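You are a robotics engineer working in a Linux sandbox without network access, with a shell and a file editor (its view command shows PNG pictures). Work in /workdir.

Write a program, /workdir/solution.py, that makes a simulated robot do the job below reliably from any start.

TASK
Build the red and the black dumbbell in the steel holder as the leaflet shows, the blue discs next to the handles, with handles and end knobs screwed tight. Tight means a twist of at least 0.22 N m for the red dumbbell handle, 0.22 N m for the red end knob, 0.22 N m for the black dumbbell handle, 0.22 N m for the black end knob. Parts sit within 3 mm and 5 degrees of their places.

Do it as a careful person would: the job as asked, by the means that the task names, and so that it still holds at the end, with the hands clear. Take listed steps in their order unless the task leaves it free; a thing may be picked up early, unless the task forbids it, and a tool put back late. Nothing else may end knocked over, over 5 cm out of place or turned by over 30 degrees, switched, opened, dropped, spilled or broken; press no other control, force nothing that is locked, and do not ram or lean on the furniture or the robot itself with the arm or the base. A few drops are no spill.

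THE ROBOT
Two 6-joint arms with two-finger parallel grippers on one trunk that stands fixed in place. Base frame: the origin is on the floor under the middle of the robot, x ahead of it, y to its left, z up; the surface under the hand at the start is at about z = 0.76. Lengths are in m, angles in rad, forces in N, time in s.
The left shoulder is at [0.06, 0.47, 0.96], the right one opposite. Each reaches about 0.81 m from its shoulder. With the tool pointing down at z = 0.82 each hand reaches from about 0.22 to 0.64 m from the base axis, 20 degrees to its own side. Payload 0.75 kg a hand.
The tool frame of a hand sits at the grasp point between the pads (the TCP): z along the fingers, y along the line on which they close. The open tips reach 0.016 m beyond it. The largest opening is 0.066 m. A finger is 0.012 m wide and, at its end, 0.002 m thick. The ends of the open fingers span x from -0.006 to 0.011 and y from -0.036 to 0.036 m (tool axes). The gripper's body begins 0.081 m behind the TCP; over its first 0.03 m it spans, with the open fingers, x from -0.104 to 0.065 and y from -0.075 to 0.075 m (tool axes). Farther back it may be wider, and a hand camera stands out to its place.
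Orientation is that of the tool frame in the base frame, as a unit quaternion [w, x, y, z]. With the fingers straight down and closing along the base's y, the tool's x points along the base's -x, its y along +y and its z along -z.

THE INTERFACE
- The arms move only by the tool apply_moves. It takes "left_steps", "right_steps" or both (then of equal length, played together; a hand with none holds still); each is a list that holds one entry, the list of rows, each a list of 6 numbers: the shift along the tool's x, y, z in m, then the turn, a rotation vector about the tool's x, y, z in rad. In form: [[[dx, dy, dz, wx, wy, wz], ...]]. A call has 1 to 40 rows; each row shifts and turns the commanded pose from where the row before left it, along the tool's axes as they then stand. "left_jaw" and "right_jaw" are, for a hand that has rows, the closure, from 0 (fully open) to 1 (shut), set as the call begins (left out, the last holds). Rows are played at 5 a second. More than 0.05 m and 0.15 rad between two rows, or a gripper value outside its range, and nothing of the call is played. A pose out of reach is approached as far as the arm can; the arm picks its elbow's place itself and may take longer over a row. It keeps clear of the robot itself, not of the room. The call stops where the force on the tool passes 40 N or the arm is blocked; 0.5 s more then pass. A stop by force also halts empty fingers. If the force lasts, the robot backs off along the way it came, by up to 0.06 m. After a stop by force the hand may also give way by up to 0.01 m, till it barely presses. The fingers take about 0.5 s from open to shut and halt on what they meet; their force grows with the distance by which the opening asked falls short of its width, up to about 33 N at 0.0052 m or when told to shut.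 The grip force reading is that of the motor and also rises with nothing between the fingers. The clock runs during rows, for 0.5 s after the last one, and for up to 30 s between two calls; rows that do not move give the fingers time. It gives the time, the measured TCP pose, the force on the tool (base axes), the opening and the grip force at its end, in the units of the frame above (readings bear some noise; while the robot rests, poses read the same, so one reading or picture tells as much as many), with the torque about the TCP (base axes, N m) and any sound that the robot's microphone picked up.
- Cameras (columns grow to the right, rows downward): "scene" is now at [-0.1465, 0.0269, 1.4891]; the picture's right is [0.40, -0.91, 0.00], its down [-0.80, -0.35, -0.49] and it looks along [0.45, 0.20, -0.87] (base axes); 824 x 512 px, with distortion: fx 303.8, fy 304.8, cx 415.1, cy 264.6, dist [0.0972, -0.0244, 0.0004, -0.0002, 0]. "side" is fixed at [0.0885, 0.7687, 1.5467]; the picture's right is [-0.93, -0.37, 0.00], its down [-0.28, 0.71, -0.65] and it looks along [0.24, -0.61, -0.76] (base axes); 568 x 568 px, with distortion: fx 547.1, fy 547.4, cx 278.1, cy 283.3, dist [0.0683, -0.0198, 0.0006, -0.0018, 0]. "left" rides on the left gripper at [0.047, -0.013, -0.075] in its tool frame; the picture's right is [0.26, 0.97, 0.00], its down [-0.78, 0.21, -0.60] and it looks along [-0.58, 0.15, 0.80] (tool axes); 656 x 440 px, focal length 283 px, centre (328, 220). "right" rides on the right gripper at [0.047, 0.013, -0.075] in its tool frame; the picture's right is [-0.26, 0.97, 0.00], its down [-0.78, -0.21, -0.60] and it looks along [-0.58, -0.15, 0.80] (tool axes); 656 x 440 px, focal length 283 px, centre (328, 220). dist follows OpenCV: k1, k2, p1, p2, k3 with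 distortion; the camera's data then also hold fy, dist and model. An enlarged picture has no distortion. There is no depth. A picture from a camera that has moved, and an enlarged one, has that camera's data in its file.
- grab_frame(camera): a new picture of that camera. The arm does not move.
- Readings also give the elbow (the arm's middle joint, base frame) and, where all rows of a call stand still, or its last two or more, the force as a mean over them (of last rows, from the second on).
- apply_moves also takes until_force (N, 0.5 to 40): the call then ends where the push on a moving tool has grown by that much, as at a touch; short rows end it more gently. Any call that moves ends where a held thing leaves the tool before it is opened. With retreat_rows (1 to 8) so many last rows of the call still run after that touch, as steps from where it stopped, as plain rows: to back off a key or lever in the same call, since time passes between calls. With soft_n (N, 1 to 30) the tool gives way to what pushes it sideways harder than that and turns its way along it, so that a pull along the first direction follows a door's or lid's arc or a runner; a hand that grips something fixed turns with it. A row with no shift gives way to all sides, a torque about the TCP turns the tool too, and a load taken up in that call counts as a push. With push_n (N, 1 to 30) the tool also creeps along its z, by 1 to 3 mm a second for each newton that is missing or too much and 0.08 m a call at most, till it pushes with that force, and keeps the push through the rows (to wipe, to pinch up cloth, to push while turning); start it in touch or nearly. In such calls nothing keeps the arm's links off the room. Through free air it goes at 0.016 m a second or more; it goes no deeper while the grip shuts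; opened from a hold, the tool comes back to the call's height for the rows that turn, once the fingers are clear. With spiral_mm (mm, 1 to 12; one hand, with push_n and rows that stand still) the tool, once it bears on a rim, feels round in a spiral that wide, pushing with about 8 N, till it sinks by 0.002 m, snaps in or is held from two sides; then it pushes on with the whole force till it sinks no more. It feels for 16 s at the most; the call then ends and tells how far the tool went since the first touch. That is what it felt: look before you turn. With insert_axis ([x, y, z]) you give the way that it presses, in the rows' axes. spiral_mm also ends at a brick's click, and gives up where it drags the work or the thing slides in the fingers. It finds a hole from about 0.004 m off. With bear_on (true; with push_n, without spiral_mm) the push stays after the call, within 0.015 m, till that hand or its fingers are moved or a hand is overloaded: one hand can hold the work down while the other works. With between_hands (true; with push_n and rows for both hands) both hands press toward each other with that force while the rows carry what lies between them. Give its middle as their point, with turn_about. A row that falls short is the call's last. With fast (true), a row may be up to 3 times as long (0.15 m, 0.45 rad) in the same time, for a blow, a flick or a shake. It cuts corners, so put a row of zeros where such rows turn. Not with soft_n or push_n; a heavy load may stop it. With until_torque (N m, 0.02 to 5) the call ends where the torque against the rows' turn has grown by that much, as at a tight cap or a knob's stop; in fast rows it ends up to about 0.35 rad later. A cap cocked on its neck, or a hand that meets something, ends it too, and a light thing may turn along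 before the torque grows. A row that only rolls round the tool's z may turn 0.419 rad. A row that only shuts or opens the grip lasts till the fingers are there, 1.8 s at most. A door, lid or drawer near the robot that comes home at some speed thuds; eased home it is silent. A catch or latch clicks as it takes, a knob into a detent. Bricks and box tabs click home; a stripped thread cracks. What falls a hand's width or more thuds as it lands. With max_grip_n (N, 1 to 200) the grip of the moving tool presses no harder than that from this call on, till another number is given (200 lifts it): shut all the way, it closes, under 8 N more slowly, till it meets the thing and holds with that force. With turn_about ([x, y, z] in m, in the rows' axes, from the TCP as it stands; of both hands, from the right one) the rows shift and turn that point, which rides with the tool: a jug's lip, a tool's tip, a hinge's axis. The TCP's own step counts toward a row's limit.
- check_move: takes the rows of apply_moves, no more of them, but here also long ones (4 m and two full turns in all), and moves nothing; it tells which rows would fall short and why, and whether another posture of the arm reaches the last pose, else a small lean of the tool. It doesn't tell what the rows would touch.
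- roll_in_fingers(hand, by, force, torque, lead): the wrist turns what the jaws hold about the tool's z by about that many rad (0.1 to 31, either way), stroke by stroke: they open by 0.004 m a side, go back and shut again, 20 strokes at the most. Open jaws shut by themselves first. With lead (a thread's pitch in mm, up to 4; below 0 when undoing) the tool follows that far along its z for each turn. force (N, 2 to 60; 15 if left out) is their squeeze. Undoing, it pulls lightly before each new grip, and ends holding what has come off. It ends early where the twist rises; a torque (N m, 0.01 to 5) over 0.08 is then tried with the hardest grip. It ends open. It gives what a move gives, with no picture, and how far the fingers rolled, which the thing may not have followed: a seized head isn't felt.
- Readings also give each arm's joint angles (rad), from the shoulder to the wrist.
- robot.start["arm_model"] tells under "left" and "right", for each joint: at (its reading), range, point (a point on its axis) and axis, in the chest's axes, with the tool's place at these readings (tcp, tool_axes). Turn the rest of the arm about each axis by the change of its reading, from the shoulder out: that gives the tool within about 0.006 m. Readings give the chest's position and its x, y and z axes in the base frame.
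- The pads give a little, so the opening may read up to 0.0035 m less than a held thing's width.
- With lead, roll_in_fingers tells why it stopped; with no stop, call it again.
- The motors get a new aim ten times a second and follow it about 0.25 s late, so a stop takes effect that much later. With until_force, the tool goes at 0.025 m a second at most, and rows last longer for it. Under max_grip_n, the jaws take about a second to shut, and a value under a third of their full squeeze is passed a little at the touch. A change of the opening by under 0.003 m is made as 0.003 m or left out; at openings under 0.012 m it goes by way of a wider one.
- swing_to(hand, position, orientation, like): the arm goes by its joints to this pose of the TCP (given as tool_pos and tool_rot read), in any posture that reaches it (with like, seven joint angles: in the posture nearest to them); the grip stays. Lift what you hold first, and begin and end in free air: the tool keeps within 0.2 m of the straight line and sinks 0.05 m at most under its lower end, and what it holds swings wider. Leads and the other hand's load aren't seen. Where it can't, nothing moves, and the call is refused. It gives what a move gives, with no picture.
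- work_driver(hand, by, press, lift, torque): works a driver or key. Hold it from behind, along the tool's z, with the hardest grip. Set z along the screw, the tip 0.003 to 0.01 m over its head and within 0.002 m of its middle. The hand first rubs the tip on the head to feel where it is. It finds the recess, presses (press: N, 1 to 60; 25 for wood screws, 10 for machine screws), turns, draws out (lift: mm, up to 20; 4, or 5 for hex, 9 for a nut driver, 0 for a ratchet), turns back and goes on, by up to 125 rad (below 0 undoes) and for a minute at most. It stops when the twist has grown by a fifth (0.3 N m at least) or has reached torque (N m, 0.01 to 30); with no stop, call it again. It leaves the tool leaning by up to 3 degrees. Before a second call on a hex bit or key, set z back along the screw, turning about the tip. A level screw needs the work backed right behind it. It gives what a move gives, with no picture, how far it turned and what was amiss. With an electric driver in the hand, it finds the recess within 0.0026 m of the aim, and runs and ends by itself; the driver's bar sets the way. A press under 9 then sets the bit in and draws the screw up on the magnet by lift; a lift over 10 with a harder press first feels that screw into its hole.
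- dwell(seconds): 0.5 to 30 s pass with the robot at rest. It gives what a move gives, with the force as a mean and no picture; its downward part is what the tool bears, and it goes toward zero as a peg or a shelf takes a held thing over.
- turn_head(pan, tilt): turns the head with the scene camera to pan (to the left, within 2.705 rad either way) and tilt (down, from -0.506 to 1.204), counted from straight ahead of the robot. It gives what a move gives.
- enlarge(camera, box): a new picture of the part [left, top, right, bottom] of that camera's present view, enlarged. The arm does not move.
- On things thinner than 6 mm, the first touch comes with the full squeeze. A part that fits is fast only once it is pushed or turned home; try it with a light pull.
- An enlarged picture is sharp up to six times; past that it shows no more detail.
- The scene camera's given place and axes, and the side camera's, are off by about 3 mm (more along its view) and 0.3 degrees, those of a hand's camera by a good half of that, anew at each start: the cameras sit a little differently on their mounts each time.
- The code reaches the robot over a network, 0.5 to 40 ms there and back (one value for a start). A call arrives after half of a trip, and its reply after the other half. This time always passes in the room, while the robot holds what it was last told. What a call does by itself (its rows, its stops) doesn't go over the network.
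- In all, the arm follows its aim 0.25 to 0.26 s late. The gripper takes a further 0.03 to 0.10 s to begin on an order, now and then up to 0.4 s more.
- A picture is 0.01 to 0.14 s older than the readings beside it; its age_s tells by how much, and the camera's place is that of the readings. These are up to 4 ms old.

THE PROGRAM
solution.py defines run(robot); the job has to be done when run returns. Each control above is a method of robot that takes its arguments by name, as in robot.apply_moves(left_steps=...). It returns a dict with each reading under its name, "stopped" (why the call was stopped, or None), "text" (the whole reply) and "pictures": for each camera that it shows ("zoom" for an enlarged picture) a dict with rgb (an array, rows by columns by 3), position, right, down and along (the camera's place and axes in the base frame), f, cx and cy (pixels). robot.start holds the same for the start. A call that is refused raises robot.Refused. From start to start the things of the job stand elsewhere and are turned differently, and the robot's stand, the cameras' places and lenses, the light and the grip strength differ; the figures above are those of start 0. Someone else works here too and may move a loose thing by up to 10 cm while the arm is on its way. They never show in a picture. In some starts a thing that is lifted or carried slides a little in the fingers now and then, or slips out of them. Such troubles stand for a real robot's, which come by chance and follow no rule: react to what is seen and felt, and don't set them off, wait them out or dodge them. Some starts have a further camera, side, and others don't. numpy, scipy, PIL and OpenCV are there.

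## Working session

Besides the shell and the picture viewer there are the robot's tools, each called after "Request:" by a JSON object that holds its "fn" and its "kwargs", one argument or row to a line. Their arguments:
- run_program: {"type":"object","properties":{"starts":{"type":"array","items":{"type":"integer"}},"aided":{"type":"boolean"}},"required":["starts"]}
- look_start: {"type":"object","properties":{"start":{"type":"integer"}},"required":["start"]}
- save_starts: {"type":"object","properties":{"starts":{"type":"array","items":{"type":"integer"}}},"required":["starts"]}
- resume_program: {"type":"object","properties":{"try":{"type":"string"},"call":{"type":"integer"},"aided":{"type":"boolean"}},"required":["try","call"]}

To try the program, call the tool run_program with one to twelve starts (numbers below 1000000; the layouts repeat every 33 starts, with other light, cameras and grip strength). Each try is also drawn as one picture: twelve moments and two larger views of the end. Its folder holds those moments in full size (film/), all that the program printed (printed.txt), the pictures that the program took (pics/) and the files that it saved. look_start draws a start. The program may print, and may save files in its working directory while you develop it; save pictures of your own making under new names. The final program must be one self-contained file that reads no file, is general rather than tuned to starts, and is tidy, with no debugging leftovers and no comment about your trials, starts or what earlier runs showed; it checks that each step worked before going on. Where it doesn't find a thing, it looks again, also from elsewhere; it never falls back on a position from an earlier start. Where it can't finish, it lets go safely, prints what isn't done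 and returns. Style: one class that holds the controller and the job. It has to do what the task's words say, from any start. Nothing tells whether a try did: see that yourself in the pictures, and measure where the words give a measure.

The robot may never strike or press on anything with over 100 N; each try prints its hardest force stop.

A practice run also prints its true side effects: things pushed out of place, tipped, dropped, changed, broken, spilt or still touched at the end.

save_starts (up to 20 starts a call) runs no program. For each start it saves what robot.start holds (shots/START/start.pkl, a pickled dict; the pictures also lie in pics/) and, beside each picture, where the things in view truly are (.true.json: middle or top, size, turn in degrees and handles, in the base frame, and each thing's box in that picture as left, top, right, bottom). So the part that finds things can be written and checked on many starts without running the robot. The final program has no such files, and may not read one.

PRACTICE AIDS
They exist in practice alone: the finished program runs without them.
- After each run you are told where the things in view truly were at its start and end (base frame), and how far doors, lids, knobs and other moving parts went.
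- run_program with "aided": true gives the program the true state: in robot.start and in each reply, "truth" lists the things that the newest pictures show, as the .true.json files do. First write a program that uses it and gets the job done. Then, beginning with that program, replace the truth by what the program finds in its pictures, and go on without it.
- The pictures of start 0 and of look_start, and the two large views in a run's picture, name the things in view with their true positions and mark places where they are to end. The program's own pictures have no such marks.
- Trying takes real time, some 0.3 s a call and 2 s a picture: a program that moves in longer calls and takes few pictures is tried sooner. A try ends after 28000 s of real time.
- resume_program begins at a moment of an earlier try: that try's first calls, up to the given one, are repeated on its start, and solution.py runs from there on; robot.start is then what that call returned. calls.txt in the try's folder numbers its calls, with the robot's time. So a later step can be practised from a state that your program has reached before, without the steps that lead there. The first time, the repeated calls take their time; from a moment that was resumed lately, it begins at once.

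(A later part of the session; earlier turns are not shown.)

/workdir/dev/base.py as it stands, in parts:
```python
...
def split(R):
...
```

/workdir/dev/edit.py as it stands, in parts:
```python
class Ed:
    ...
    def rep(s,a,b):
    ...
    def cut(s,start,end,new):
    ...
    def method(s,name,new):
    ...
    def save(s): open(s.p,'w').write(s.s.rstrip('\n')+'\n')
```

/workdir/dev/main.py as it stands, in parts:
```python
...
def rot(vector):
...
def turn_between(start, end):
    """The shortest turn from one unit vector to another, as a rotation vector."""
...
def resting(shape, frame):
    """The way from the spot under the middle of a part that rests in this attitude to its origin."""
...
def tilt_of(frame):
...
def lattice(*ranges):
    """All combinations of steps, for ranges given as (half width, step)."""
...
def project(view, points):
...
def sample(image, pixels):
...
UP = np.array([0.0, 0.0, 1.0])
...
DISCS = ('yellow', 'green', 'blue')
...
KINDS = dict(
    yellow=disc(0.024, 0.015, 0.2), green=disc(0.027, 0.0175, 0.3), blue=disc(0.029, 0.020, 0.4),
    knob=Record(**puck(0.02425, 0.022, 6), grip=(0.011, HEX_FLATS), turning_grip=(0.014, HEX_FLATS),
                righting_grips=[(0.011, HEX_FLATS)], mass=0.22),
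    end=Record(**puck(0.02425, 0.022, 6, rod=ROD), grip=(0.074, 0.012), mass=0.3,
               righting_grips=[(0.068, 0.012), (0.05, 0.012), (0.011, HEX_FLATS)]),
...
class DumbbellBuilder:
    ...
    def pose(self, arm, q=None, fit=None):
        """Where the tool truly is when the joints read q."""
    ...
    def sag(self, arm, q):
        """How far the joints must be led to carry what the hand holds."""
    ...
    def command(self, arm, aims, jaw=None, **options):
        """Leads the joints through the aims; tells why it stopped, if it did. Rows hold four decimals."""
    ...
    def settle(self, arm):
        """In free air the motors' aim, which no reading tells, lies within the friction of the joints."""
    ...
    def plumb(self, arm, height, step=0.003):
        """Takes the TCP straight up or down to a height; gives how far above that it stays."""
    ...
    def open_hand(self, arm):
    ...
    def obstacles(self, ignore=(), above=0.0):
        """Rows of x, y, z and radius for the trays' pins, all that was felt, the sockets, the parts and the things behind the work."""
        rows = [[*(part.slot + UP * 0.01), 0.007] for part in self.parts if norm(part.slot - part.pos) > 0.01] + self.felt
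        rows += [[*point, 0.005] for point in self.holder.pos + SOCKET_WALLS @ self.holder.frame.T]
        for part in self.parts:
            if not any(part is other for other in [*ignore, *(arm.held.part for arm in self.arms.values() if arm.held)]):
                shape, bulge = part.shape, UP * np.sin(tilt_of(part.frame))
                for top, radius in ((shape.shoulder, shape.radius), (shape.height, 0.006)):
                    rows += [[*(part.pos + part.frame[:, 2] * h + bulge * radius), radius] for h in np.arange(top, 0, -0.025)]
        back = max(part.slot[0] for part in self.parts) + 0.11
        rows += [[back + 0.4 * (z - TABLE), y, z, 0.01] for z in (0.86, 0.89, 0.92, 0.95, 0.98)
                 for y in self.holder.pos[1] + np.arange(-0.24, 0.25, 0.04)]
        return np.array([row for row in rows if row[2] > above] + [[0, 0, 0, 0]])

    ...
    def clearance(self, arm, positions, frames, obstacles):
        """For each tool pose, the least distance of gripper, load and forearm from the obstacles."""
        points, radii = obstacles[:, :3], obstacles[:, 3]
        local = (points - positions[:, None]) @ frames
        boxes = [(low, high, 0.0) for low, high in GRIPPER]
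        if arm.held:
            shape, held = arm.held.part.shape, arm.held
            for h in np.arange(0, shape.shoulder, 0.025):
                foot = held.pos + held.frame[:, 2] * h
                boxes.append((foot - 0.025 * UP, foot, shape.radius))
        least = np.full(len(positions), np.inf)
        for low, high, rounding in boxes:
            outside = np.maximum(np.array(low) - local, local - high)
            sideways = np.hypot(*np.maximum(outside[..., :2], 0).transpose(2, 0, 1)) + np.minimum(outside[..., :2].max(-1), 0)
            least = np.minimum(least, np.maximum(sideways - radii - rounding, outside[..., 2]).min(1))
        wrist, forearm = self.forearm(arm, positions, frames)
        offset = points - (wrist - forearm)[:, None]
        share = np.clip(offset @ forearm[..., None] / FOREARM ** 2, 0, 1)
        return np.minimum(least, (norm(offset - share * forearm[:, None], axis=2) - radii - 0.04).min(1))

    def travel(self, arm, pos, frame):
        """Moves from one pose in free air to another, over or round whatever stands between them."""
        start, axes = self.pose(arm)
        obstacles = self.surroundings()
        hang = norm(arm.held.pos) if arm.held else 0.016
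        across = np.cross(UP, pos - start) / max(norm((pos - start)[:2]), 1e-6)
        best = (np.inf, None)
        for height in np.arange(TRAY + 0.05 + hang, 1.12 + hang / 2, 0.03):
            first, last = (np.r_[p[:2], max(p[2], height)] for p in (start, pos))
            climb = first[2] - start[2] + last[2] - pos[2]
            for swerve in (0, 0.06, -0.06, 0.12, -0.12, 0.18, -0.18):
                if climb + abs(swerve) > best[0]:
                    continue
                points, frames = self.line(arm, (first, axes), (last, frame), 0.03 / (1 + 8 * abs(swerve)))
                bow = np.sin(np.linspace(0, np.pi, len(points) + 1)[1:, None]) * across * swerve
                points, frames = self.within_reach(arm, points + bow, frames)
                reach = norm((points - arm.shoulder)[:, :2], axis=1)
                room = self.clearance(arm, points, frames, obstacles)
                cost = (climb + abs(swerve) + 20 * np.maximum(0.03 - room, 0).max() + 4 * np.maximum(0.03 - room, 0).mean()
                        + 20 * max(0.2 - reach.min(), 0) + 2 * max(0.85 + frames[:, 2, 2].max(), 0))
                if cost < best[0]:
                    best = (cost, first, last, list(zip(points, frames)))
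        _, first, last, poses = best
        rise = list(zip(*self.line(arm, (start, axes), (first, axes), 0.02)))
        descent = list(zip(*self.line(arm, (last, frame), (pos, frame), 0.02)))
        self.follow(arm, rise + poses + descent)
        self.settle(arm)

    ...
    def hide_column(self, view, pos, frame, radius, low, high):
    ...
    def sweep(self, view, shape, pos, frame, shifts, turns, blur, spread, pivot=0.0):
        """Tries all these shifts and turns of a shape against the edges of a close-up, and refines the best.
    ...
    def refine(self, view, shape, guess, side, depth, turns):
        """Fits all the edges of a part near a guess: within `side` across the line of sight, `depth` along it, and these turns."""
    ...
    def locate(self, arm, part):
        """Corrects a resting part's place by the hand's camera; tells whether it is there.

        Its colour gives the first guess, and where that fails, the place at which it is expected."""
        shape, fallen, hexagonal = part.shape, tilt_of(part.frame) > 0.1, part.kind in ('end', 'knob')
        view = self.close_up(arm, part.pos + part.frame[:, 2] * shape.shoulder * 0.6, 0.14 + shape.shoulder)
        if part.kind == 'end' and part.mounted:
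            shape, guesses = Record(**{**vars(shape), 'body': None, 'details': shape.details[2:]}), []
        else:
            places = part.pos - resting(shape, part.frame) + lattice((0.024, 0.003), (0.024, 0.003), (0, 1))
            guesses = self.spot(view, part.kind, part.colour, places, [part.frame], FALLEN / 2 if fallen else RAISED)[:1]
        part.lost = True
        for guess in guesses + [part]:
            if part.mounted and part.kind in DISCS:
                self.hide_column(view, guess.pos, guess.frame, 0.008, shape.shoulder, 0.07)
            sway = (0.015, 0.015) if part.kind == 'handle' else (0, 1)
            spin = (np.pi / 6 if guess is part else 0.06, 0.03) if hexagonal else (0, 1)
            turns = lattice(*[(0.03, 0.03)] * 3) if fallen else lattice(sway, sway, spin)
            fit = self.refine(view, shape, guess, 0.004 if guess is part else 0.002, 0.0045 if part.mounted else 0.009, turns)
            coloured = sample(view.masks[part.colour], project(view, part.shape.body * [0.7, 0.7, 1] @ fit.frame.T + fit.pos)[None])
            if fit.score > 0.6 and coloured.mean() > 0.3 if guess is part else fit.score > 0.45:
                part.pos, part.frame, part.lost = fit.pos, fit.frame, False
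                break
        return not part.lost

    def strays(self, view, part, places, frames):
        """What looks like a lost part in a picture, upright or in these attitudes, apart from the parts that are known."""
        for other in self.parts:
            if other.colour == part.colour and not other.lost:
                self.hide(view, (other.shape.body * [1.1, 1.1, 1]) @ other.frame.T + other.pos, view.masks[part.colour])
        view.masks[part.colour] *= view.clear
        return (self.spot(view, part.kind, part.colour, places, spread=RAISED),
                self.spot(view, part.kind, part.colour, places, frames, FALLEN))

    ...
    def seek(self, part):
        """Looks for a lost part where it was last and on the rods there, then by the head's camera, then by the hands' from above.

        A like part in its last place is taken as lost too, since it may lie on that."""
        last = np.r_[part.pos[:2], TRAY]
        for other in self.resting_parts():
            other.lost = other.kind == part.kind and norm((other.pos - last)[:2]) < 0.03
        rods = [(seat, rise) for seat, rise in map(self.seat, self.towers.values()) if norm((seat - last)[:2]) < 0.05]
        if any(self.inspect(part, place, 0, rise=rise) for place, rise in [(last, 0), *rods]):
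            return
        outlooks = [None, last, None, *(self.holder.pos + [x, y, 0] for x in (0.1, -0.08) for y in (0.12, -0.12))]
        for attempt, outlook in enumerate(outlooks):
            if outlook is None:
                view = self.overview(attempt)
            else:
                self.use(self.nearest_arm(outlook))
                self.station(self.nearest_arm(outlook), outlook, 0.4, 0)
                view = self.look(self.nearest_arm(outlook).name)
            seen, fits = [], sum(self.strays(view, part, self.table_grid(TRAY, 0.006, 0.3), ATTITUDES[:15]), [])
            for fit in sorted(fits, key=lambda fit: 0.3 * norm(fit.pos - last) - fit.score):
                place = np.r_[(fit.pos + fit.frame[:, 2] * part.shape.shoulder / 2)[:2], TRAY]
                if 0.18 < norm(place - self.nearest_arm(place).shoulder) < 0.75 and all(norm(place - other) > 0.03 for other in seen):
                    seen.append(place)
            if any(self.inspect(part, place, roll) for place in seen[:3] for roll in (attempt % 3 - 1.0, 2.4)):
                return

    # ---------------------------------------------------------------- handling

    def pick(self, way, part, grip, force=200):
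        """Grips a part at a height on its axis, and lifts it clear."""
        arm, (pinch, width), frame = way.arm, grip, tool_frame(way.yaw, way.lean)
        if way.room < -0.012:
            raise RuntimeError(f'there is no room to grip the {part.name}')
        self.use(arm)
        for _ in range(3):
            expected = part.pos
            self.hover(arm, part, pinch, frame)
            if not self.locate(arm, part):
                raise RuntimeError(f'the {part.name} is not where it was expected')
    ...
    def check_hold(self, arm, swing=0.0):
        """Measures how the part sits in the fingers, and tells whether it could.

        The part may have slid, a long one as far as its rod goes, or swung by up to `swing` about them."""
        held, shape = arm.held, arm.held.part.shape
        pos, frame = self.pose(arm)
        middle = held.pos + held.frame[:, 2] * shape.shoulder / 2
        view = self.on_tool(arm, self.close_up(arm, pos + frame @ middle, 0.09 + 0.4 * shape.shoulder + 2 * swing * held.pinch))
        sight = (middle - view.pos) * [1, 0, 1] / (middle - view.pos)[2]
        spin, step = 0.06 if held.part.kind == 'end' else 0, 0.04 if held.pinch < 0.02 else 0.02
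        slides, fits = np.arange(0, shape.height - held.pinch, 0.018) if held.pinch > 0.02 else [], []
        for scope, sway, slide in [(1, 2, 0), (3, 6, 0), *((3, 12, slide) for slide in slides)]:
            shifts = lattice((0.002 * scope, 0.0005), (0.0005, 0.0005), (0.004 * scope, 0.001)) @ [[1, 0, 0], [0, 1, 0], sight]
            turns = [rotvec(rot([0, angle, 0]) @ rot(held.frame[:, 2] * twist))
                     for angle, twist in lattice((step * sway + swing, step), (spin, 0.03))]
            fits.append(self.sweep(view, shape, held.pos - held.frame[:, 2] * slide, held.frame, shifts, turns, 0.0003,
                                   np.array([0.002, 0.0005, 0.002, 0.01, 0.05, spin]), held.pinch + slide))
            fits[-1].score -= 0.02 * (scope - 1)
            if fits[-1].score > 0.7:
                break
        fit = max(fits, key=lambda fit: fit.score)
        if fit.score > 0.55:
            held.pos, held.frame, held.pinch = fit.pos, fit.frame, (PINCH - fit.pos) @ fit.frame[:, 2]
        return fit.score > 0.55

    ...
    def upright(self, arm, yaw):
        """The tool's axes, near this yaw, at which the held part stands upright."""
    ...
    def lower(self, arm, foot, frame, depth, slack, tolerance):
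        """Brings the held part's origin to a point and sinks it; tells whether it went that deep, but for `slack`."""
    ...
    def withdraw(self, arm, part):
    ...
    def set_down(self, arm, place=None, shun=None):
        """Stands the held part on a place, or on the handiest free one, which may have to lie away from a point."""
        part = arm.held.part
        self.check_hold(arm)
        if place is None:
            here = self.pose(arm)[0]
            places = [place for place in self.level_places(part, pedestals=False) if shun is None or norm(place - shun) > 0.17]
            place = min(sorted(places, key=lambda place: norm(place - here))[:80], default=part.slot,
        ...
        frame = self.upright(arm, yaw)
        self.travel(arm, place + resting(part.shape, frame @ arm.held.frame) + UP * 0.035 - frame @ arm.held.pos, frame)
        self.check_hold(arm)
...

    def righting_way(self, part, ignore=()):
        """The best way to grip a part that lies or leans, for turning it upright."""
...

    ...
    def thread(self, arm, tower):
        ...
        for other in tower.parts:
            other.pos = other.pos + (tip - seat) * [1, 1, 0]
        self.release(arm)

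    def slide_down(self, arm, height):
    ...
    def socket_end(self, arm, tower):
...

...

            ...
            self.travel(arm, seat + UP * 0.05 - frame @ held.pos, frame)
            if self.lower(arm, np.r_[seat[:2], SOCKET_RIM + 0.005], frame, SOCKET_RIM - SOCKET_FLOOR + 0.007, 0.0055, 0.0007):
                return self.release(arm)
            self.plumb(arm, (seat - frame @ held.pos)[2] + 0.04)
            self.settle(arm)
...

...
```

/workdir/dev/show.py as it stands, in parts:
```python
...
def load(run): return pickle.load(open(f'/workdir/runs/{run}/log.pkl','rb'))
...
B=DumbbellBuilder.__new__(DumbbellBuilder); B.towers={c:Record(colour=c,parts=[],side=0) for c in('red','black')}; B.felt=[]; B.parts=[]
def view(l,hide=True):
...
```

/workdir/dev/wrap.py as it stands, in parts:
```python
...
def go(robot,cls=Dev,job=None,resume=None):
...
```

```bash
cd /workdir; python3 - <<'E'
import sys; sys.path.insert(0,'dev')
from edit import Ed
e=Ed()
e.rep("return np.array([row for row in rows if row[2] > above] + [[0, 0, 0, 0]])","return np.reshape([row for row in rows if row[2] > above], (-1, 4))")
e.rep("np.maximum(sideways - radii - rounding, outside[..., 2]).min(1))","np.maximum(sideways - radii - rounding, outside[..., 2]).min(1, initial=1))")
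e.rep("- radii - 0.04).min(1))","- radii - 0.04).min(1, initial=1))")
e.rep("hang = norm(arm.held.pos) if arm.held else 0.016","hang = 1.15 * norm(arm.held.pos) if arm.held else 0.016")
e.method('release','''
    def unload(self, arm):
        """Lets the support take the held part's weight."""
        loaded = self.sag(arm, arm.anchor)
        self.command(arm, [arm.aim - loaded * share for share in (0.3, 0.6, 0.9, 0.9)])

    def release(self, arm):
        held, (pos, frame), arm.held = arm.held, self.pose(arm), None
        part = held.part
        part.pos, part.frame = pos + frame @ held.pos, rot(turn_between(frame @ held.frame[:, 2], UP)) @ frame @ held.frame
        self.open_hand(arm)
        self.withdraw(arm, part)
''')
e.cut("""        self.travel(arm, place + resting(part.shape, frame @ arm.held.frame) + UP * 0.035""","    def righting_way","""        self.travel(arm, place + resting(part.shape, frame @ held.frame) + UP * (0.035 + 0.15 * held.pinch) - frame @ held.pos, frame)
        for _ in range(3):
            seen, frame = self.check_hold(arm), self.upright(arm, yaw)
            tilt = tilt_of(frame @ held.frame)
            self.lower(arm, place + resting(part.shape, frame @ held.frame) + UP * 0.012, frame, 0.013, 0.0025, 0.0015)
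            self.unload(arm)
            if held.pinch < 0.1 or not seen or self.check_hold(arm) and tilt_of(self.pose(arm)[1] @ held.frame) < tilt + 0.06:
                self.release(arm)
                part.pos[2] = place[2]
                return
            self.plumb(arm, self.pose(arm)[0][2] + 0.04)
            self.settle(arm)
        raise RuntimeError(f'the {part.name} does not stand')

""")
e.rep('''handiest free one, which may have to lie away from a point."""
        part = arm.held.part
''','''handiest free one, which may have to lie away from a point.

        A tall part is let go only if it has not leant over as it came down."""
        held, part = arm.held, arm.held.part
''')
e.rep("""            other.pos = other.pos + (tip - seat) * [1, 1, 0]
        self.release(arm)""","""            other.pos = other.pos + (tip - seat) * [1, 1, 0]
        self.unload(arm)
        self.release(arm)""")
e.rep("""0.0055, 0.0007):
                return self.release(arm)""","""0.0055, 0.0007):
                self.unload(arm)
                return self.release(arm)""")
e.save()
E
sed -n '/def set_down/,/def righting_way/p' dev/main.py; python3 -m pyflakes dev/main.py; cat dev/plans.py | head -40
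```

```text
    def set_down(self, arm, place=None, shun=None):
        """Stands the held part on a place, or on the handiest free one, which may have to lie away from a point.

        A tall part is let go only if it has not leant over as it came down."""
        held, part = arm.held, arm.held.part
        self.check_hold(arm)
        if place is None:
            here = self.pose(arm)[0]
            places = [place for place in self.level_places(part, pedestals=False) if shun is None or norm(place - shun) > 0.17]
            place = min(sorted(places, key=lambda place: norm(place - here))[:80], default=part.slot,
                        key=lambda place: self.carrying_posture(arm, place, 0.03).cost + 3 * norm(place - here))
        yaw = self.carrying_posture(arm, place, 0.03).yaw
        frame = self.upright(arm, yaw)
        self.travel(arm, place + resting(part.shape, frame @ held.frame) + UP * (0.035 + 0.15 * held.pinch) - frame @ held.pos, frame)
        for _ in range(3):
            seen, frame = self.check_hold(arm), self.upright(arm, yaw)
            tilt = tilt_of(frame @ held.frame)
            self.lower(arm, place + resting(part.shape, frame @ held.frame) + UP * 0.012, frame, 0.013, 0.0025, 0.0015)
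            self.unload(arm)
            if held.pinch < 0.1 or not seen or self.check_hold(arm) and tilt_of(self.pose(arm)[1] @ held.frame) < tilt + 0.06:
                self.release(arm)
                part.pos[2] = place[2]
                return
            self.plumb(arm, self.pose(arm)[0][2] + 0.04)
            self.settle(arm)
        raise RuntimeError(f'the {part.name} does not stand')

    def righting_way(self, part, ignore=()):
import sys,time; sys.path.insert(0,'/workdir/dev')
from cal import *
def parts_from_truth(b,start):
    T=pnp.things(start); H=[t for t in T if 'holder' in t['name']][0]
    b.holder=Record(pos=np.r_[H['centre'][:2],TABLE],frame=rot(UP*np.radians(H['yaw'])))
    P=[]
    def add(kind,colour,owner,xy,yaw): 
        p=np.r_[xy[:2],TRAY]; P.append(Record(name=f'{owner} {kind}',kind=kind,shape=KINDS[kind],colour=colour,owner=owner,pos=p,slot=p,frame=rot(UP*yaw),lost=False,mounted=False,missed=[]))
    ends={c:[t for t in T if t['name']==c+' dumbbell end'] for c in('red','black')}
    if not all(ends.values()): return None
    for c in ends:
        e=ends[c][0]; yaw=np.radians(e['yaw']); row=rot(UP*yaw)[:,0]; p=np.array(e['centre']); row=row*np.sign(row@(p-b.holder.pos))
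        if abs(row[1])<.8: print('row?',row)
        add('end',c,c,p,yaw); add('handle',c,c,p+row*.088,yaw); add('knob',c,c,p-row*.088,yaw)
    for t in T:
        if 'disc' in t['name']:
            k=dict(small='yellow',middle='green',large='blue')[t['name'].split()[0]]
            add(k,k,min(ends,key=lambda c:norm(np.array(ends[c][0]['centre'])-t['centre'])),np.array(t['centre']),0)
    b.parts=P; return len(P)==18
if __name__=='__main__':
  for start in map(int,sys.argv[1:]) if sys.argv[1:] else range(33):
    b=setup(start)
    if not parts_from_truth(b,start): print(start,'incomplete',len(b.parts)); continue
    s=np.sign(b.holder.frame[1,0]); b.towers['red'].side=s; b.towers['black'].side=-s; out=[]; nrel=0; t0=time.time()
    for kind in LEAFLET:
        for tw in b.towers.values():
            part=b.choose(tw,kind); way,place=b.route(part,tw); o=f'{tw.colour[0]}{kind[:2]}'; worst=way.cost; room=way.room
            if place is not None:
                o+=f"[{way.arm.name[0]}{np.degrees(way.lean):.0f} {way.cost:.1f}{'^' if place[2]>.77 else '_'}]"; part.pos=place; way,place=b.route(part,tw); nrel+=1
                if place is not None: o+='AGAIN'
            worst=max(worst,way.cost); room=min(room,way.room)
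            o+=f'{way.arm.name[0]}{np.degrees(way.lean):.0f} {way.cost:.1f} room {room*1000:.0f}'
            if worst>2.2 or room<.008 or sys.argv[1:]: out.append(o)
            part.pos=b.seat(tw)[0]; part.mounted=True; tw.parts.append(part)
    print(start,'relays',nrel,' | '.join(out),'t%.0f'%(time.time()-t0))
python3.13: No module named pyflakes
```

```bash
cd /workdir; python3 - <<'E'
import sys; sys.path.insert(0,'dev')
from edit import Ed
e=Ed()
e.cut("""        for _ in range(3):
            seen, frame = self.check_hold(arm)""","    def righting_way","""        for last in (False, False, True):
            seen, frame = self.check_hold(arm), self.upright(arm, yaw)
            watched = seen and not last and held.pinch > 0.1 and tilt_of(frame @ held.frame) < 0.05
            self.lower(arm, place + resting(part.shape, frame @ held.frame) + UP * 0.012, frame, 0.013, 0.0025, 0.0015)
            self.unload(arm)
            if not watched or self.check_hold(arm) and tilt_of(self.pose(arm)[1] @ held.frame) < 0.08:
                break
            self.plumb(arm, self.pose(arm)[0][2] + 0.04)
            self.settle(arm)
        self.release(arm)
        part.pos[2] = place[2]

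""")
e.rep("A tall part is let go only if it has not leant over as it came down.","A handle that leans over as it comes down is lifted and set down anew.")
e.save()
E
cat > solution.py <<'E'
import sys; sys.path.insert(0,'/workdir/dev')
from wrap import *
def run(robot): go(robot)
E
cp dev/main.py dev/main_v6.py; python3 -c "
import sys; sys.path.insert(0,'dev'); import main"; timeout 500 python3 dev/plans.py 3 18 | cut -c1-600
```

```text
3 relays 7 renl0 0.3 room 13 | ben[r0 0.2^]l0 0.2 room 13 | ryel0 0.0 room 20 | byel8 0.9 room 18 | rgrl0 0.1 room 18 | bgr[r0 0.0^]l0 0.0 room 18 | rbll0 0.0 room 28 | bbl[r0 0.0^]l0 0.0 room 20 | rhal0 0.0 room 94 | bha[r0 0.0^]l8 0.5 room 99 | rbll0 0.2 room 20 | bbll0 0.0 room 35 | rgrl0 0.2 room 37 | bgr[r0 0.1_]l8 0.6 room 18 | ryel0 0.2 room 38 | bye[r0 0.1_]l8 0.6 room 18 | rknl0 0.3 room 39 | bkn[r14 1.3_]l8 0.6 room 19 t3
18 relays 6 renl0 0.3 room 13 | ben[r0 0.2^]l0 0.0 room 13 | ryel0 0.0 room 20 | byel8 0.5 room 16 | rgrl0 0.0 room 16 | bgr[r0 0.0^]l0 0.0 room 23 | rbll0 0.0 room 28 | bbll14 1.5 room 13 | rhal0 0.0 room 91 | bha[r0 0.0^]l0 0.2 room 98 | rbll8 0.6 room 29 | bbll0 0.0 room 34 | rgrl8 0.5 room 36 | bgr[r0 0.1_]l0 0.1 room 18 | ryel8 0.6 room 30 | bye[r0 0.1_]l0 0.1 room 18 | rknl8 0.5 room 39 | bkn[r0 0.4_]l0 0.1 room 20 t3
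```

Request:
{"fn": "run_program", "kwargs": {
  "starts": [51,40],
  "aided": true
}}

```text
start 51: the program ran to its end; ended at 2268 s after 919 calls; force stops 0; side effects: none; picture: runs/039_start51/film.png
truly, at the start (base frame, m): steel dumbbell holder middle [0.404, 0.143, 0.77], turned 10.0 degrees; red dumbbell end middle [0.445, 0.435, 0.809], turned -90.0 degrees; small weight disc middle [0.285, 0.523, 0.771], turned -90.0 degrees; middle weight disc middle [0.365, -0.121, 0.773], turned -92.0 degrees; large weight disc middle [0.365, 0.347, 0.774], turned -90.0 degrees; large weight disc middle [0.288, -0.031, 0.774], turned -92.0 degrees; middle weight disc middle [0.282, -0.206, 0.773], turned -92.0 degrees; small weight disc middle [0.285, 0.435, 0.771], turned -90.0 degrees; black dumbbell end middle [0.445, -0.124, 0.809], turned -92.0 degrees; small weight disc middle [0.362, -0.209, 0.771], turned -92.0 degrees; middle weight disc middle [0.365, 0.435, 0.773], turned -90.0 degrees; large weight disc middle [0.285, 0.347, 0.774], turned -90.0 degrees; large weight disc middle [0.285, -0.118, 0.774], turned -92.0 degrees; middle weight disc middle [0.365, 0.523, 0.773], turned -90.0 degrees; small weight disc middle [0.368, -0.033, 0.771], turned -92.0 degrees; red dumbbell handle middle [0.445, 0.523, 0.86], turned -90.0 degrees
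truly, at the end (base frame, m): steel dumbbell holder middle [0.404, 0.143, 0.77], turned 10.0 degrees; red dumbbell end middle [0.461, 0.154, 0.817], turned -53.0 degrees; small weight disc middle [0.46, 0.154, 0.801], turned -156.0 degrees; middle weight disc middle [0.346, 0.133, 1.0], turned -115.0 degrees; large weight disc middle [0.461, 0.154, 0.837], turned -109.0 degrees; large weight disc middle [0.346, 0.133, 0.981], turned -77.0 degrees; middle weight disc middle [0.346, 0.133, 0.818], turned -67.0 degrees; small weight disc middle [0.461, 0.154, 1.016], turned -117.0 degrees; black dumbbell end middle [0.347, 0.133, 0.817], turned -113.0 degrees; small weight disc middle [0.346, 0.133, 1.016], turned -139.0 degrees; middle weight disc middle [0.461, 0.154, 0.818], turned -110.0 degrees; large weight disc middle [0.461, 0.154, 0.981], turned -25.0 degrees; large weight disc middle [0.346, 0.134, 0.837], turned -78.0 degrees; middle weight disc middle [0.461, 0.154, 1.0], turned -94.0 degrees; small weight disc middle [0.347, 0.133, 0.801], turned -108.0 degrees; red dumbbell handle middle [0.461, 0.154, 0.943], turned -152.0 degrees
2 lines; Trouble: the red knob does not get tight. | END 919 cpu 67 [9, 9]

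start 40: the program ran to its end; ended at 2435 s after 976 calls; force stops 0; side effects: none; picture: runs/039_start40/film.png
truly, at the start (base frame, m): steel dumbbell holder middle [0.409, 0.153, 0.77], turned -98.0 degrees; red dumbbell end middle [0.445, 0.435, 0.809], turned -90.0 degrees; small weight disc middle [0.285, 0.523, 0.771], turned -90.0 degrees; middle weight disc middle [0.365, -0.115, 0.773], turned -90.0 degrees; large weight disc middle [0.365, 0.347, 0.774], turned -90.0 degrees; large weight disc middle [0.285, -0.027, 0.774], turned -90.0 degrees; middle weight disc middle [0.285, -0.203, 0.773], turned -90.0 degrees; small weight disc middle [0.285, 0.435, 0.771], turned -90.0 degrees; black dumbbell end middle [0.445, -0.115, 0.809], turned -90.0 degrees; small weight disc middle [0.365, -0.203, 0.771], turned -90.0 degrees; middle weight disc middle [0.365, 0.435, 0.773], turned -90.0 degrees; large weight disc middle [0.285, 0.347, 0.774], turned -90.0 degrees; large weight disc middle [0.285, -0.115, 0.774], turned -90.0 degrees; middle weight disc middle [0.365, 0.523, 0.773], turned -90.0 degrees; small weight disc middle [0.365, -0.027, 0.771], turned -90.0 degrees; red dumbbell handle middle [0.445, 0.523, 0.86], turned -90.0 degrees
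truly, at the end (base frame, m): steel dumbbell holder middle [0.409, 0.153, 0.77], turned -98.0 degrees; red dumbbell end middle [0.417, 0.21, 0.817], turned -41.0 degrees; small weight disc middle [0.418, 0.21, 0.801], turned -142.0 degrees; middle weight disc middle [0.4, 0.095, 1.0], turned -172.0 degrees; large weight disc middle [0.417, 0.21, 0.837], turned -107.0 degrees; large weight disc middle [0.4, 0.096, 0.981], turned -73.0 degrees; middle weight disc middle [0.401, 0.095, 0.818], turned -61.0 degrees; small weight disc middle [0.417, 0.211, 1.016], turned -118.0 degrees; black dumbbell end middle [0.401, 0.095, 0.817], turned -101.0 degrees; small weight disc middle [0.4, 0.095, 1.016], turned -159.0 degrees; middle weight disc middle [0.417, 0.21, 0.818], turned -108.0 degrees; large weight disc middle [0.417, 0.211, 0.981], turned -99.0 degrees; large weight disc middle [0.401, 0.095, 0.837], turned -87.0 degrees; middle weight disc middle [0.417, 0.21, 1.0], turned -138.0 degrees; small weight disc middle [0.401, 0.095, 0.801], turned -98.0 degrees; red dumbbell handle middle [0.417, 0.21, 0.943], turned -152.0 degrees
1 lines; END 976 cpu 84 [9, 9]
```

```bash
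cd /workdir; python3 dev/stats.py 039_ | cut -c1-170; sed -n '/16 red knob/,/17 black knob/p' runs/039_start51/dev.txt | cut -c1-150 | grep -v '^     align' ; sed -n '/16 red knob/,/17 black knob/p' runs/039_start51/dev.txt | grep -c align
```

```text
== 039_start40
#49 t=117 0 red end lift 1 later hold True 0.85 [ 0.1 -0.2  1.1] [0.2 0.1 2. ] p 24
#72 t=160 1 black end lift 2 first hold False 0.50 [0. 0. 0.] [0. 0. 0.] p 27
    lift 2 later hold True 0.84 [ 1.6  1.3 16.7] [-1.   0.6  1.2] p 28
#151 t=334 3 black yellow | align 6 [-1.22  0.37 -1.59] [-0.28  0.41 | plumb -15 lag 9.5 [ 1.48 -2.47]
#405 t=930 9 black handle lift 12 later hold True 0.84 [ 4.6  0.5 -0.3] [-0.2  1.9 -0. ] p 76
    lift 13 later hold True 0.79 [ 2.  -1.1  0.4] [0.5 0.9 0. ] p 82
#738 t=1722 16 red knob | align 7 [-0.26 -0.61  1.84] [-0.51 -0.06 | plumb -14 lag 8.4 [-0.1  -0.44]
#849 t=2050 17 black knob END 976 cpu 84 [9, 9]
== 039_start51
#49 t=115 0 red end | align 5 [-0.47 -0.02 -2.08] [-0.03  0.33 | plumb -13 lag 7.4 [ 0.86 -0.76]
#389 t=866 9 black handle lift 12 later hold True 0.83 [ 5.2 -0.4  2.5] [0.2 2.  0. ] p 76
#505 t=1166 11 black blue lift 15 later hold True 0.89 [ 0.1 -0.   3.3] [0.2 0.1 0. ] p 91
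#564 t=1292 13 black green | align 6 [ 0.54 -0.38 -0.89] [-0.14  0.08 | plumb -19 lag 8.4 [ 1.28 -2.04]
#700 t=1595 16 red knob locate red knob True 0.54 moved [ 5.22  2.79 -8.  ] err None tilt 0 None p 123
    Trouble: the red knob does not get tight.
       review holder moved [0. 0. 0.] p 124
#805 t=1933 17 black knob END 919 cpu 67 [9, 9]
#700 t=1595 16 red knob
   pick left red knob lean 0 roll 18 cost 0.4
    locate red knob True 0.90 moved [-0.85 -0.31  0.2 ] err None tilt 0 None p 119
     plumb -22 lag -0.0 [-0.37  0.04]
     plumb 36 lag -4.4 [0.32 0.03]
    gap 0.0415
    hold True 0.87 [ 0.    0.05 18.19] d [-0.2   0.06  0.08] [-0.22 -0.12 -0.  ] err None tilt 0.6 None p 120
    tip 0.72 [ 0.18 -0.67  0.  ] p 121
    hold True 0.88 [ 0.02  0.05 18.16] d [ 0.02  0.01 -0.03] [-0.05  0.13  0.  ] err None tilt 0.6 None p 122
     plumb -12 lag 4.8 [-1.15  1.02]
     plumb 39 lag 0.7 [ 1.94 -2.54]
    locate red knob True 0.54 moved [ 5.22  2.79 -8.  ] err None tilt 0 None p 123
Trouble: the red knob does not get tight.
   let_go 765 p 124
   review holder moved [0. 0. 0.] p 124
#769 t=1826 16 red knob
    locate red knob True 0.86 moved [-0.07 -0.    4.16] err None tilt 0 None p 125
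   >> 795 ['stopped in row 27 (left hand): the torque grew by the amount asked; the commanded pose is now the measured one']
   >> 801 ['stopped in row 4 (left hand): the torque grew by the amount asked; the commanded pose is now the measured one']
     plumb 40 lag -0.4 [ 2.4  -2.19]
    locate red knob True 0.87 moved [-0.19 -0.08  0.84] err None tilt 0 None p 126
#805 t=1933 17 black knob
11
```

```bash
cd /workdir; python3 dev/show.py 039_start51 3 600 123 125 126; cp dev/m1.png dev/m2.png;  python3 dev/show.py 039_start40 3 600 26 27 28; python3 -c "
import cv2,numpy as np; cv2.imwrite('dev/m1.png',np.vstack([cv2.imread('dev/m2.png'),cv2.imread('dev/m1.png')]))"; python3 dev/t11.py 039_start40 27; sed -n '/1 black end/,/2 red yel/p' runs/039_start40/dev.txt | cut -c1-170 | head -16
```

```text
83 end True [0.39 0.81] [ 1.55  1.35 16.71] [-1.03  0.6   1.23] pinch 0.092 2.7s
#72 t=160 1 black end
   pick right black end lean 0 roll 45 cost 0.2
    locate black end True 0.82 moved [-0.08  1.33  0.52] err [-1.57 -5.    0.02] tilt 0 0 p 26
     align 2 [ 0.22 -0.67 -1.87] [-0.15  0.39  0.18]
     plumb -6 lag 1.8 [0.46 0.41]
     plumb 35 lag -4.6 [-1.17 -1.13]
    gap 0.011
    hold False 0.50 [ 1.65 -0.31 83.44] d [0. 0. 0.] [0. 0. 0.] err None tilt 0.6 None p 27
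    hold True 0.84 [  3.24   0.96 100.17] d [ 1.58  1.27 16.73] [-0.98  0.61  1.22] err [-2.   -3.79 -0.39] tilt 1.1 1 p 28
     align 3 [-0.61 -0.61 -3.04] [-0.42 -0.01 -0.32]
     plumb -10 lag 6.1 [1.03 2.16]
     plumb -9 lag 6.3 [-0.01  0.09]
     plumb -9 lag 7.4 [-0.05 -0.11]
     plumb 27 lag -2.5 [-1.46 -3.02]
   set_down black end [285.72 -29.09 784.  ]
   pick left black end lean 0 roll 0 cost 0.0
```

View /workdir/dev/m1.png

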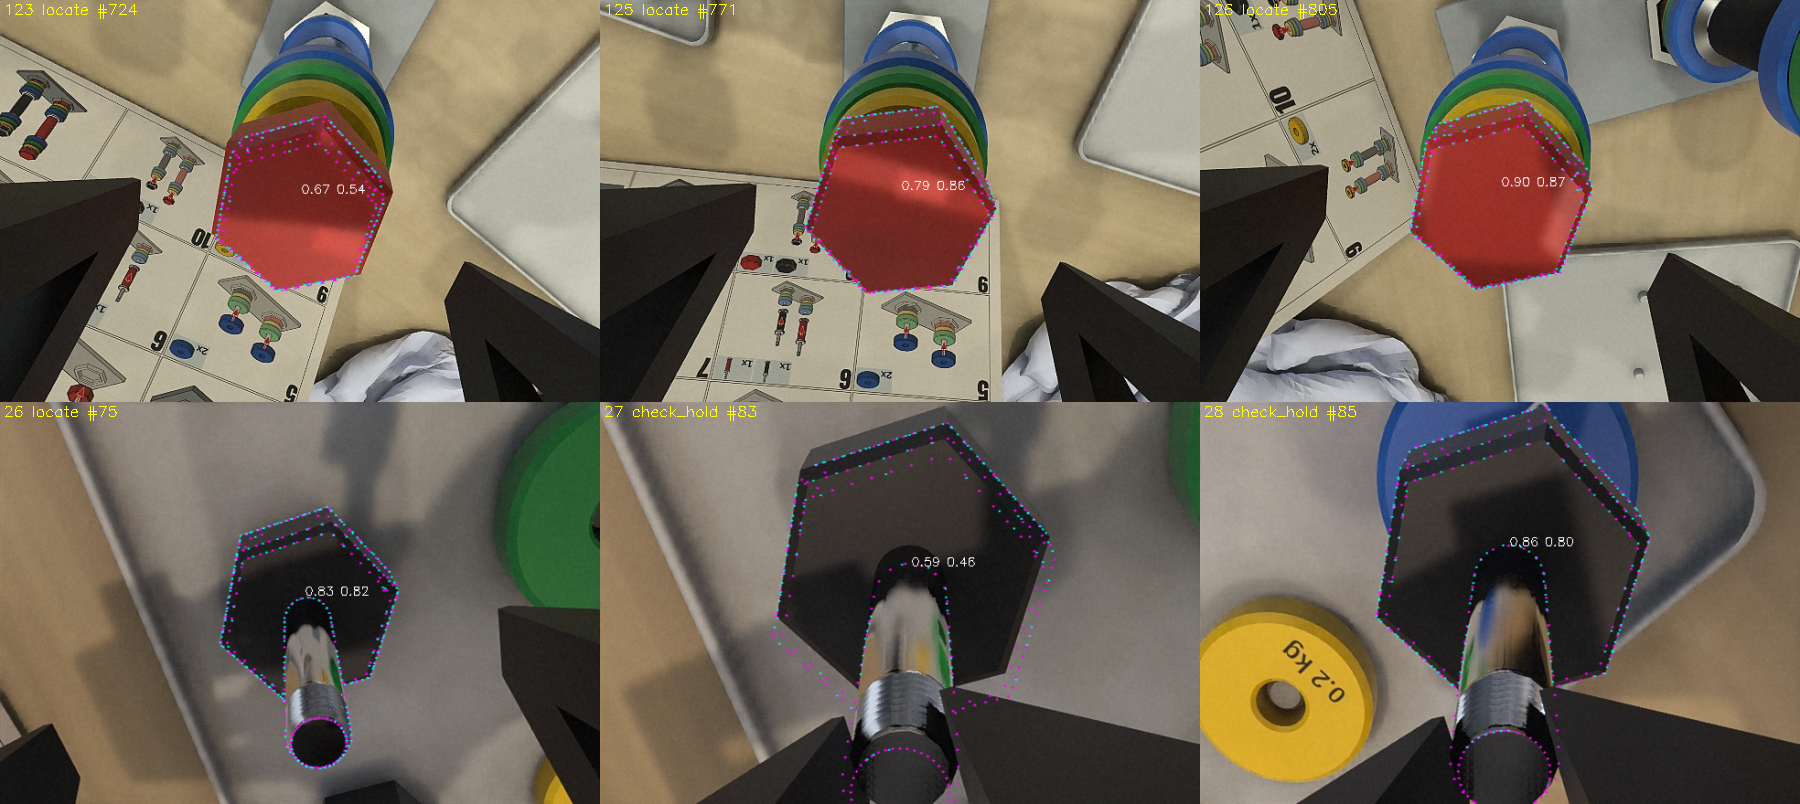

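```bash
cd /workdir; python3 - <<'E'
import sys; sys.path.insert(0,'dev')
from edit import Ed
e=Ed()
e.rep("np.arange(0, shape.height - held.pinch, 0.018)","np.arange(0, shape.height - held.pinch + 0.01, 0.015)")
e.rep("""        Its colour gives the first guess, and where that fails, the place at which it is expected.""","""        Its colour gives the first guess, and where that fits badly, the place at which it is expected.""")
e.cut("""        part.lost = True
        for guess in guesses + [part]:""","    def strays","""        fits = []
        for guess in guesses + [part]:
            if part.mounted and part.kind in DISCS:
                self.hide_column(view, guess.pos, guess.frame, 0.008, shape.shoulder, 0.07)
            sway = (0.015, 0.015) if part.kind == 'handle' else (0, 1)
            spin = (np.pi / 6 if guess is part else 0.06, 0.03) if hexagonal else (0, 1)
            turns = lattice(*[(0.03, 0.03)] * 3) if fallen else lattice(sway, sway, spin)
            fit = self.refine(view, shape, guess, 0.004 if guess is part else 0.002, 0.0045 if part.mounted else 0.009, turns)
            coloured = sample(view.masks[part.colour], project(view, part.shape.body * [0.7, 0.7, 1] @ fit.frame.T + fit.pos)[None])
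            if fit.score > 0.6 and coloured.mean() > 0.3 if guess is part else fit.score > 0.45:
                fits.append(fit)
                if fit.score > 0.75:
                    break
        part.lost = not fits
        if fits:
            best = max(fits, key=lambda fit: fit.score)
            part.pos, part.frame = best.pos, best.frame
        return not part.lost

""")
e.save()
E
cat dev/t9.py | head -30; grep -h '    locate' runs/03[1-9]_*/dev.txt | awk '{for(i=1;i<=NF;i++) if($i=="True"||$i=="False"){print $i, substr($(i+1),1,3)}}' | sort | uniq -c
```

```text
import sys,glob,os,time; sys.path.insert(0,'/workdir/dev')
from show import *
rng=np.random.default_rng(0)
for f in sorted(glob.glob('runs/030*/log.pkl')+glob.glob('runs/029*/log.pkl')):
    run=f.split('/')[1]; L=load(run)['log']
    if len(L)<5: continue
    H=[l['holder'] for l in L if l['holder']][0]; n=0
    for i,l in enumerate(L):
        if l['cam']!='scene' or n>2 and i<len(L)-1: continue
        n+=1
        v=view(l); o=''
        if l['holder'] and norm(l['holder'][0]-H[0])>.03: continue
        for moved in (0,1):
            d=np.zeros(3); R=np.eye(3)
            if moved: a=rng.uniform(0,7); d=np.array([np.cos(a),np.sin(a),0])*rng.uniform(.04,.1); R=rot(UP*rng.uniform(-.3,.3))
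            B.holder=Record(pos=H[0]+d,frame=R@H[1]) if i else None
            B.parts=[Record(**{**p,'pos':H[0]+d+R@(p['pos']-H[0])},shape=KINDS[p['kind']]) for p in l['parts']]
            out=[]
            def track(*a): r=DumbbellBuilder.track(B,*a); out.append(r); return r
            B.track=track; r=B.spot_holder(v); del B.track
            good=[x.support for x in out if norm(x.pos-H[0])<.012]; bad=[x.support for x in out if norm(x.pos-H[0])>=.012]
            o+=' | good %.2f bad %.2f'%(max(good,default=0),max(bad,default=0))+(' None' if r is None else ' %.0f'%(norm(r.pos-H[0])*1000))
        print(run,i,sum(p['mounted'] for p in l['parts']),o)
      1 False 0.0
      2 False 0.2
      6 False 0.3
      1 False 0.5
      6 True 0.5
      3 True 0.6
    117 True 0.7
    527 True 0.8
    780 True 0.9
```

```bash
cd /workdir; cat > dev/t12.py <<'E'
import sys,copy,time,re,glob; sys.path.insert(0,'/workdir/dev')
from show import *
def relocate(run,L,i,name):
    l=L[i]; B.close_up=lambda *a:view(l); B.towers={}
    P=[Record(**p,shape=KINDS[p['kind']]) for p in l['parts'] if p['name']==name]
    pos,fr=l['pose']; part=min(P,key=lambda p:norm(p.pos+UP*p.shape.height-pos)); sc=[]
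    def f(*a): r=DumbbellBuilder.sweep(B,*a); sc.append((r.score,*(r.pos-p0)*1000)); return r
    B.sweep=f; p0=part.pos; ok=B.locate(None,part); print(run,i,name,part.mounted,ok,(part.pos-p0)*1000,np.array(sc).round(2).tolist())
for f in sorted(glob.glob('runs/03[1-9]_*/dev.txt')):
    run=f.split('/')[1]; L=None
    for s in open(f):
        m=re.match(r'\s+locate (.*) (True|False) (\S+) moved .* p (\d+)',s)
        if m and .4<float(m[3])<.72:
            L=L or load(run)['log']; print('  was',m[2],m[3],end=' '); relocate(run,L,int(m[4]),m[1])
E
python3 dev/t12.py | cut -c1-220
```

```text
  was True 0.70 031_start13 77 red handle False True [ 4.36 -2.65 -0.26] [[0.71, 4.36, -2.65, -0.26], [0.69, 4.59, -2.68, -0.4]]
  was False 0.57 031_start16 99 red handle False False [0. 0. 0.] [[0.57, 0.43, 1.27, 1.95]]
  was True 0.58 031_start16 104 red handle False True [ -4.81 -11.    -6.59] [[0.49, -4.81, -11.0, -6.59], [0.59, 0.1, 2.48, 1.36]]
  was True 0.63 031_start16 107 red handle False True [  5.23   3.94 -15.33] [[0.61, 5.23, 3.94, -15.33], [0.29, 3.49, -8.62, -7.79]]
  was True 0.58 031_start16 108 red handle False True [0.3  0.11 1.66] [[0.57, 0.3, 0.11, 1.66], [0.58, 0.77, 1.52, 3.22]]
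  was True 0.57 031_start24 29 black end False True [-0.31 -0.52  0.88] [[0.57, 0.76, -2.01, -1.85], [0.84, -0.31, -0.52, 0.88]]
  was True 0.54 031_start31 175 black knob True True [-0.16 -0.44  0.43] [[0.53, 1.39, 3.15, -5.22], [0.88, -0.16, -0.44, 0.43]]
  was True 0.65 033_start51 127 black handle False True [ 0.01 -0.2  -0.59] [[0.65, 0.01, -0.2, -0.59], [0.64, -0.02, -0.35, -0.45]]
  was True 0.69 033_start51 129 black handle False True [-0.13  0.2  -0.38] [[0.67, -0.13, -0.01, -0.3], [0.69, -0.13, 0.2, -0.38]]
  was True 0.55 033_start51 131 black handle False True [-0.03 -0.45  0.12] [[0.55, -0.03, -0.45, 0.12], [0.56, 0.04, -0.27, -0.07]]
  was True 0.54 039_start51 123 red knob True True [-0.11  0.23  0.96] [[0.55, 5.16, 2.75, -8.02], [0.87, -0.11, 0.23, 0.96]]
```

```bash
cd /workdir; cp dev/main.py dev/main_v6.py
```

```text
(no output)
```

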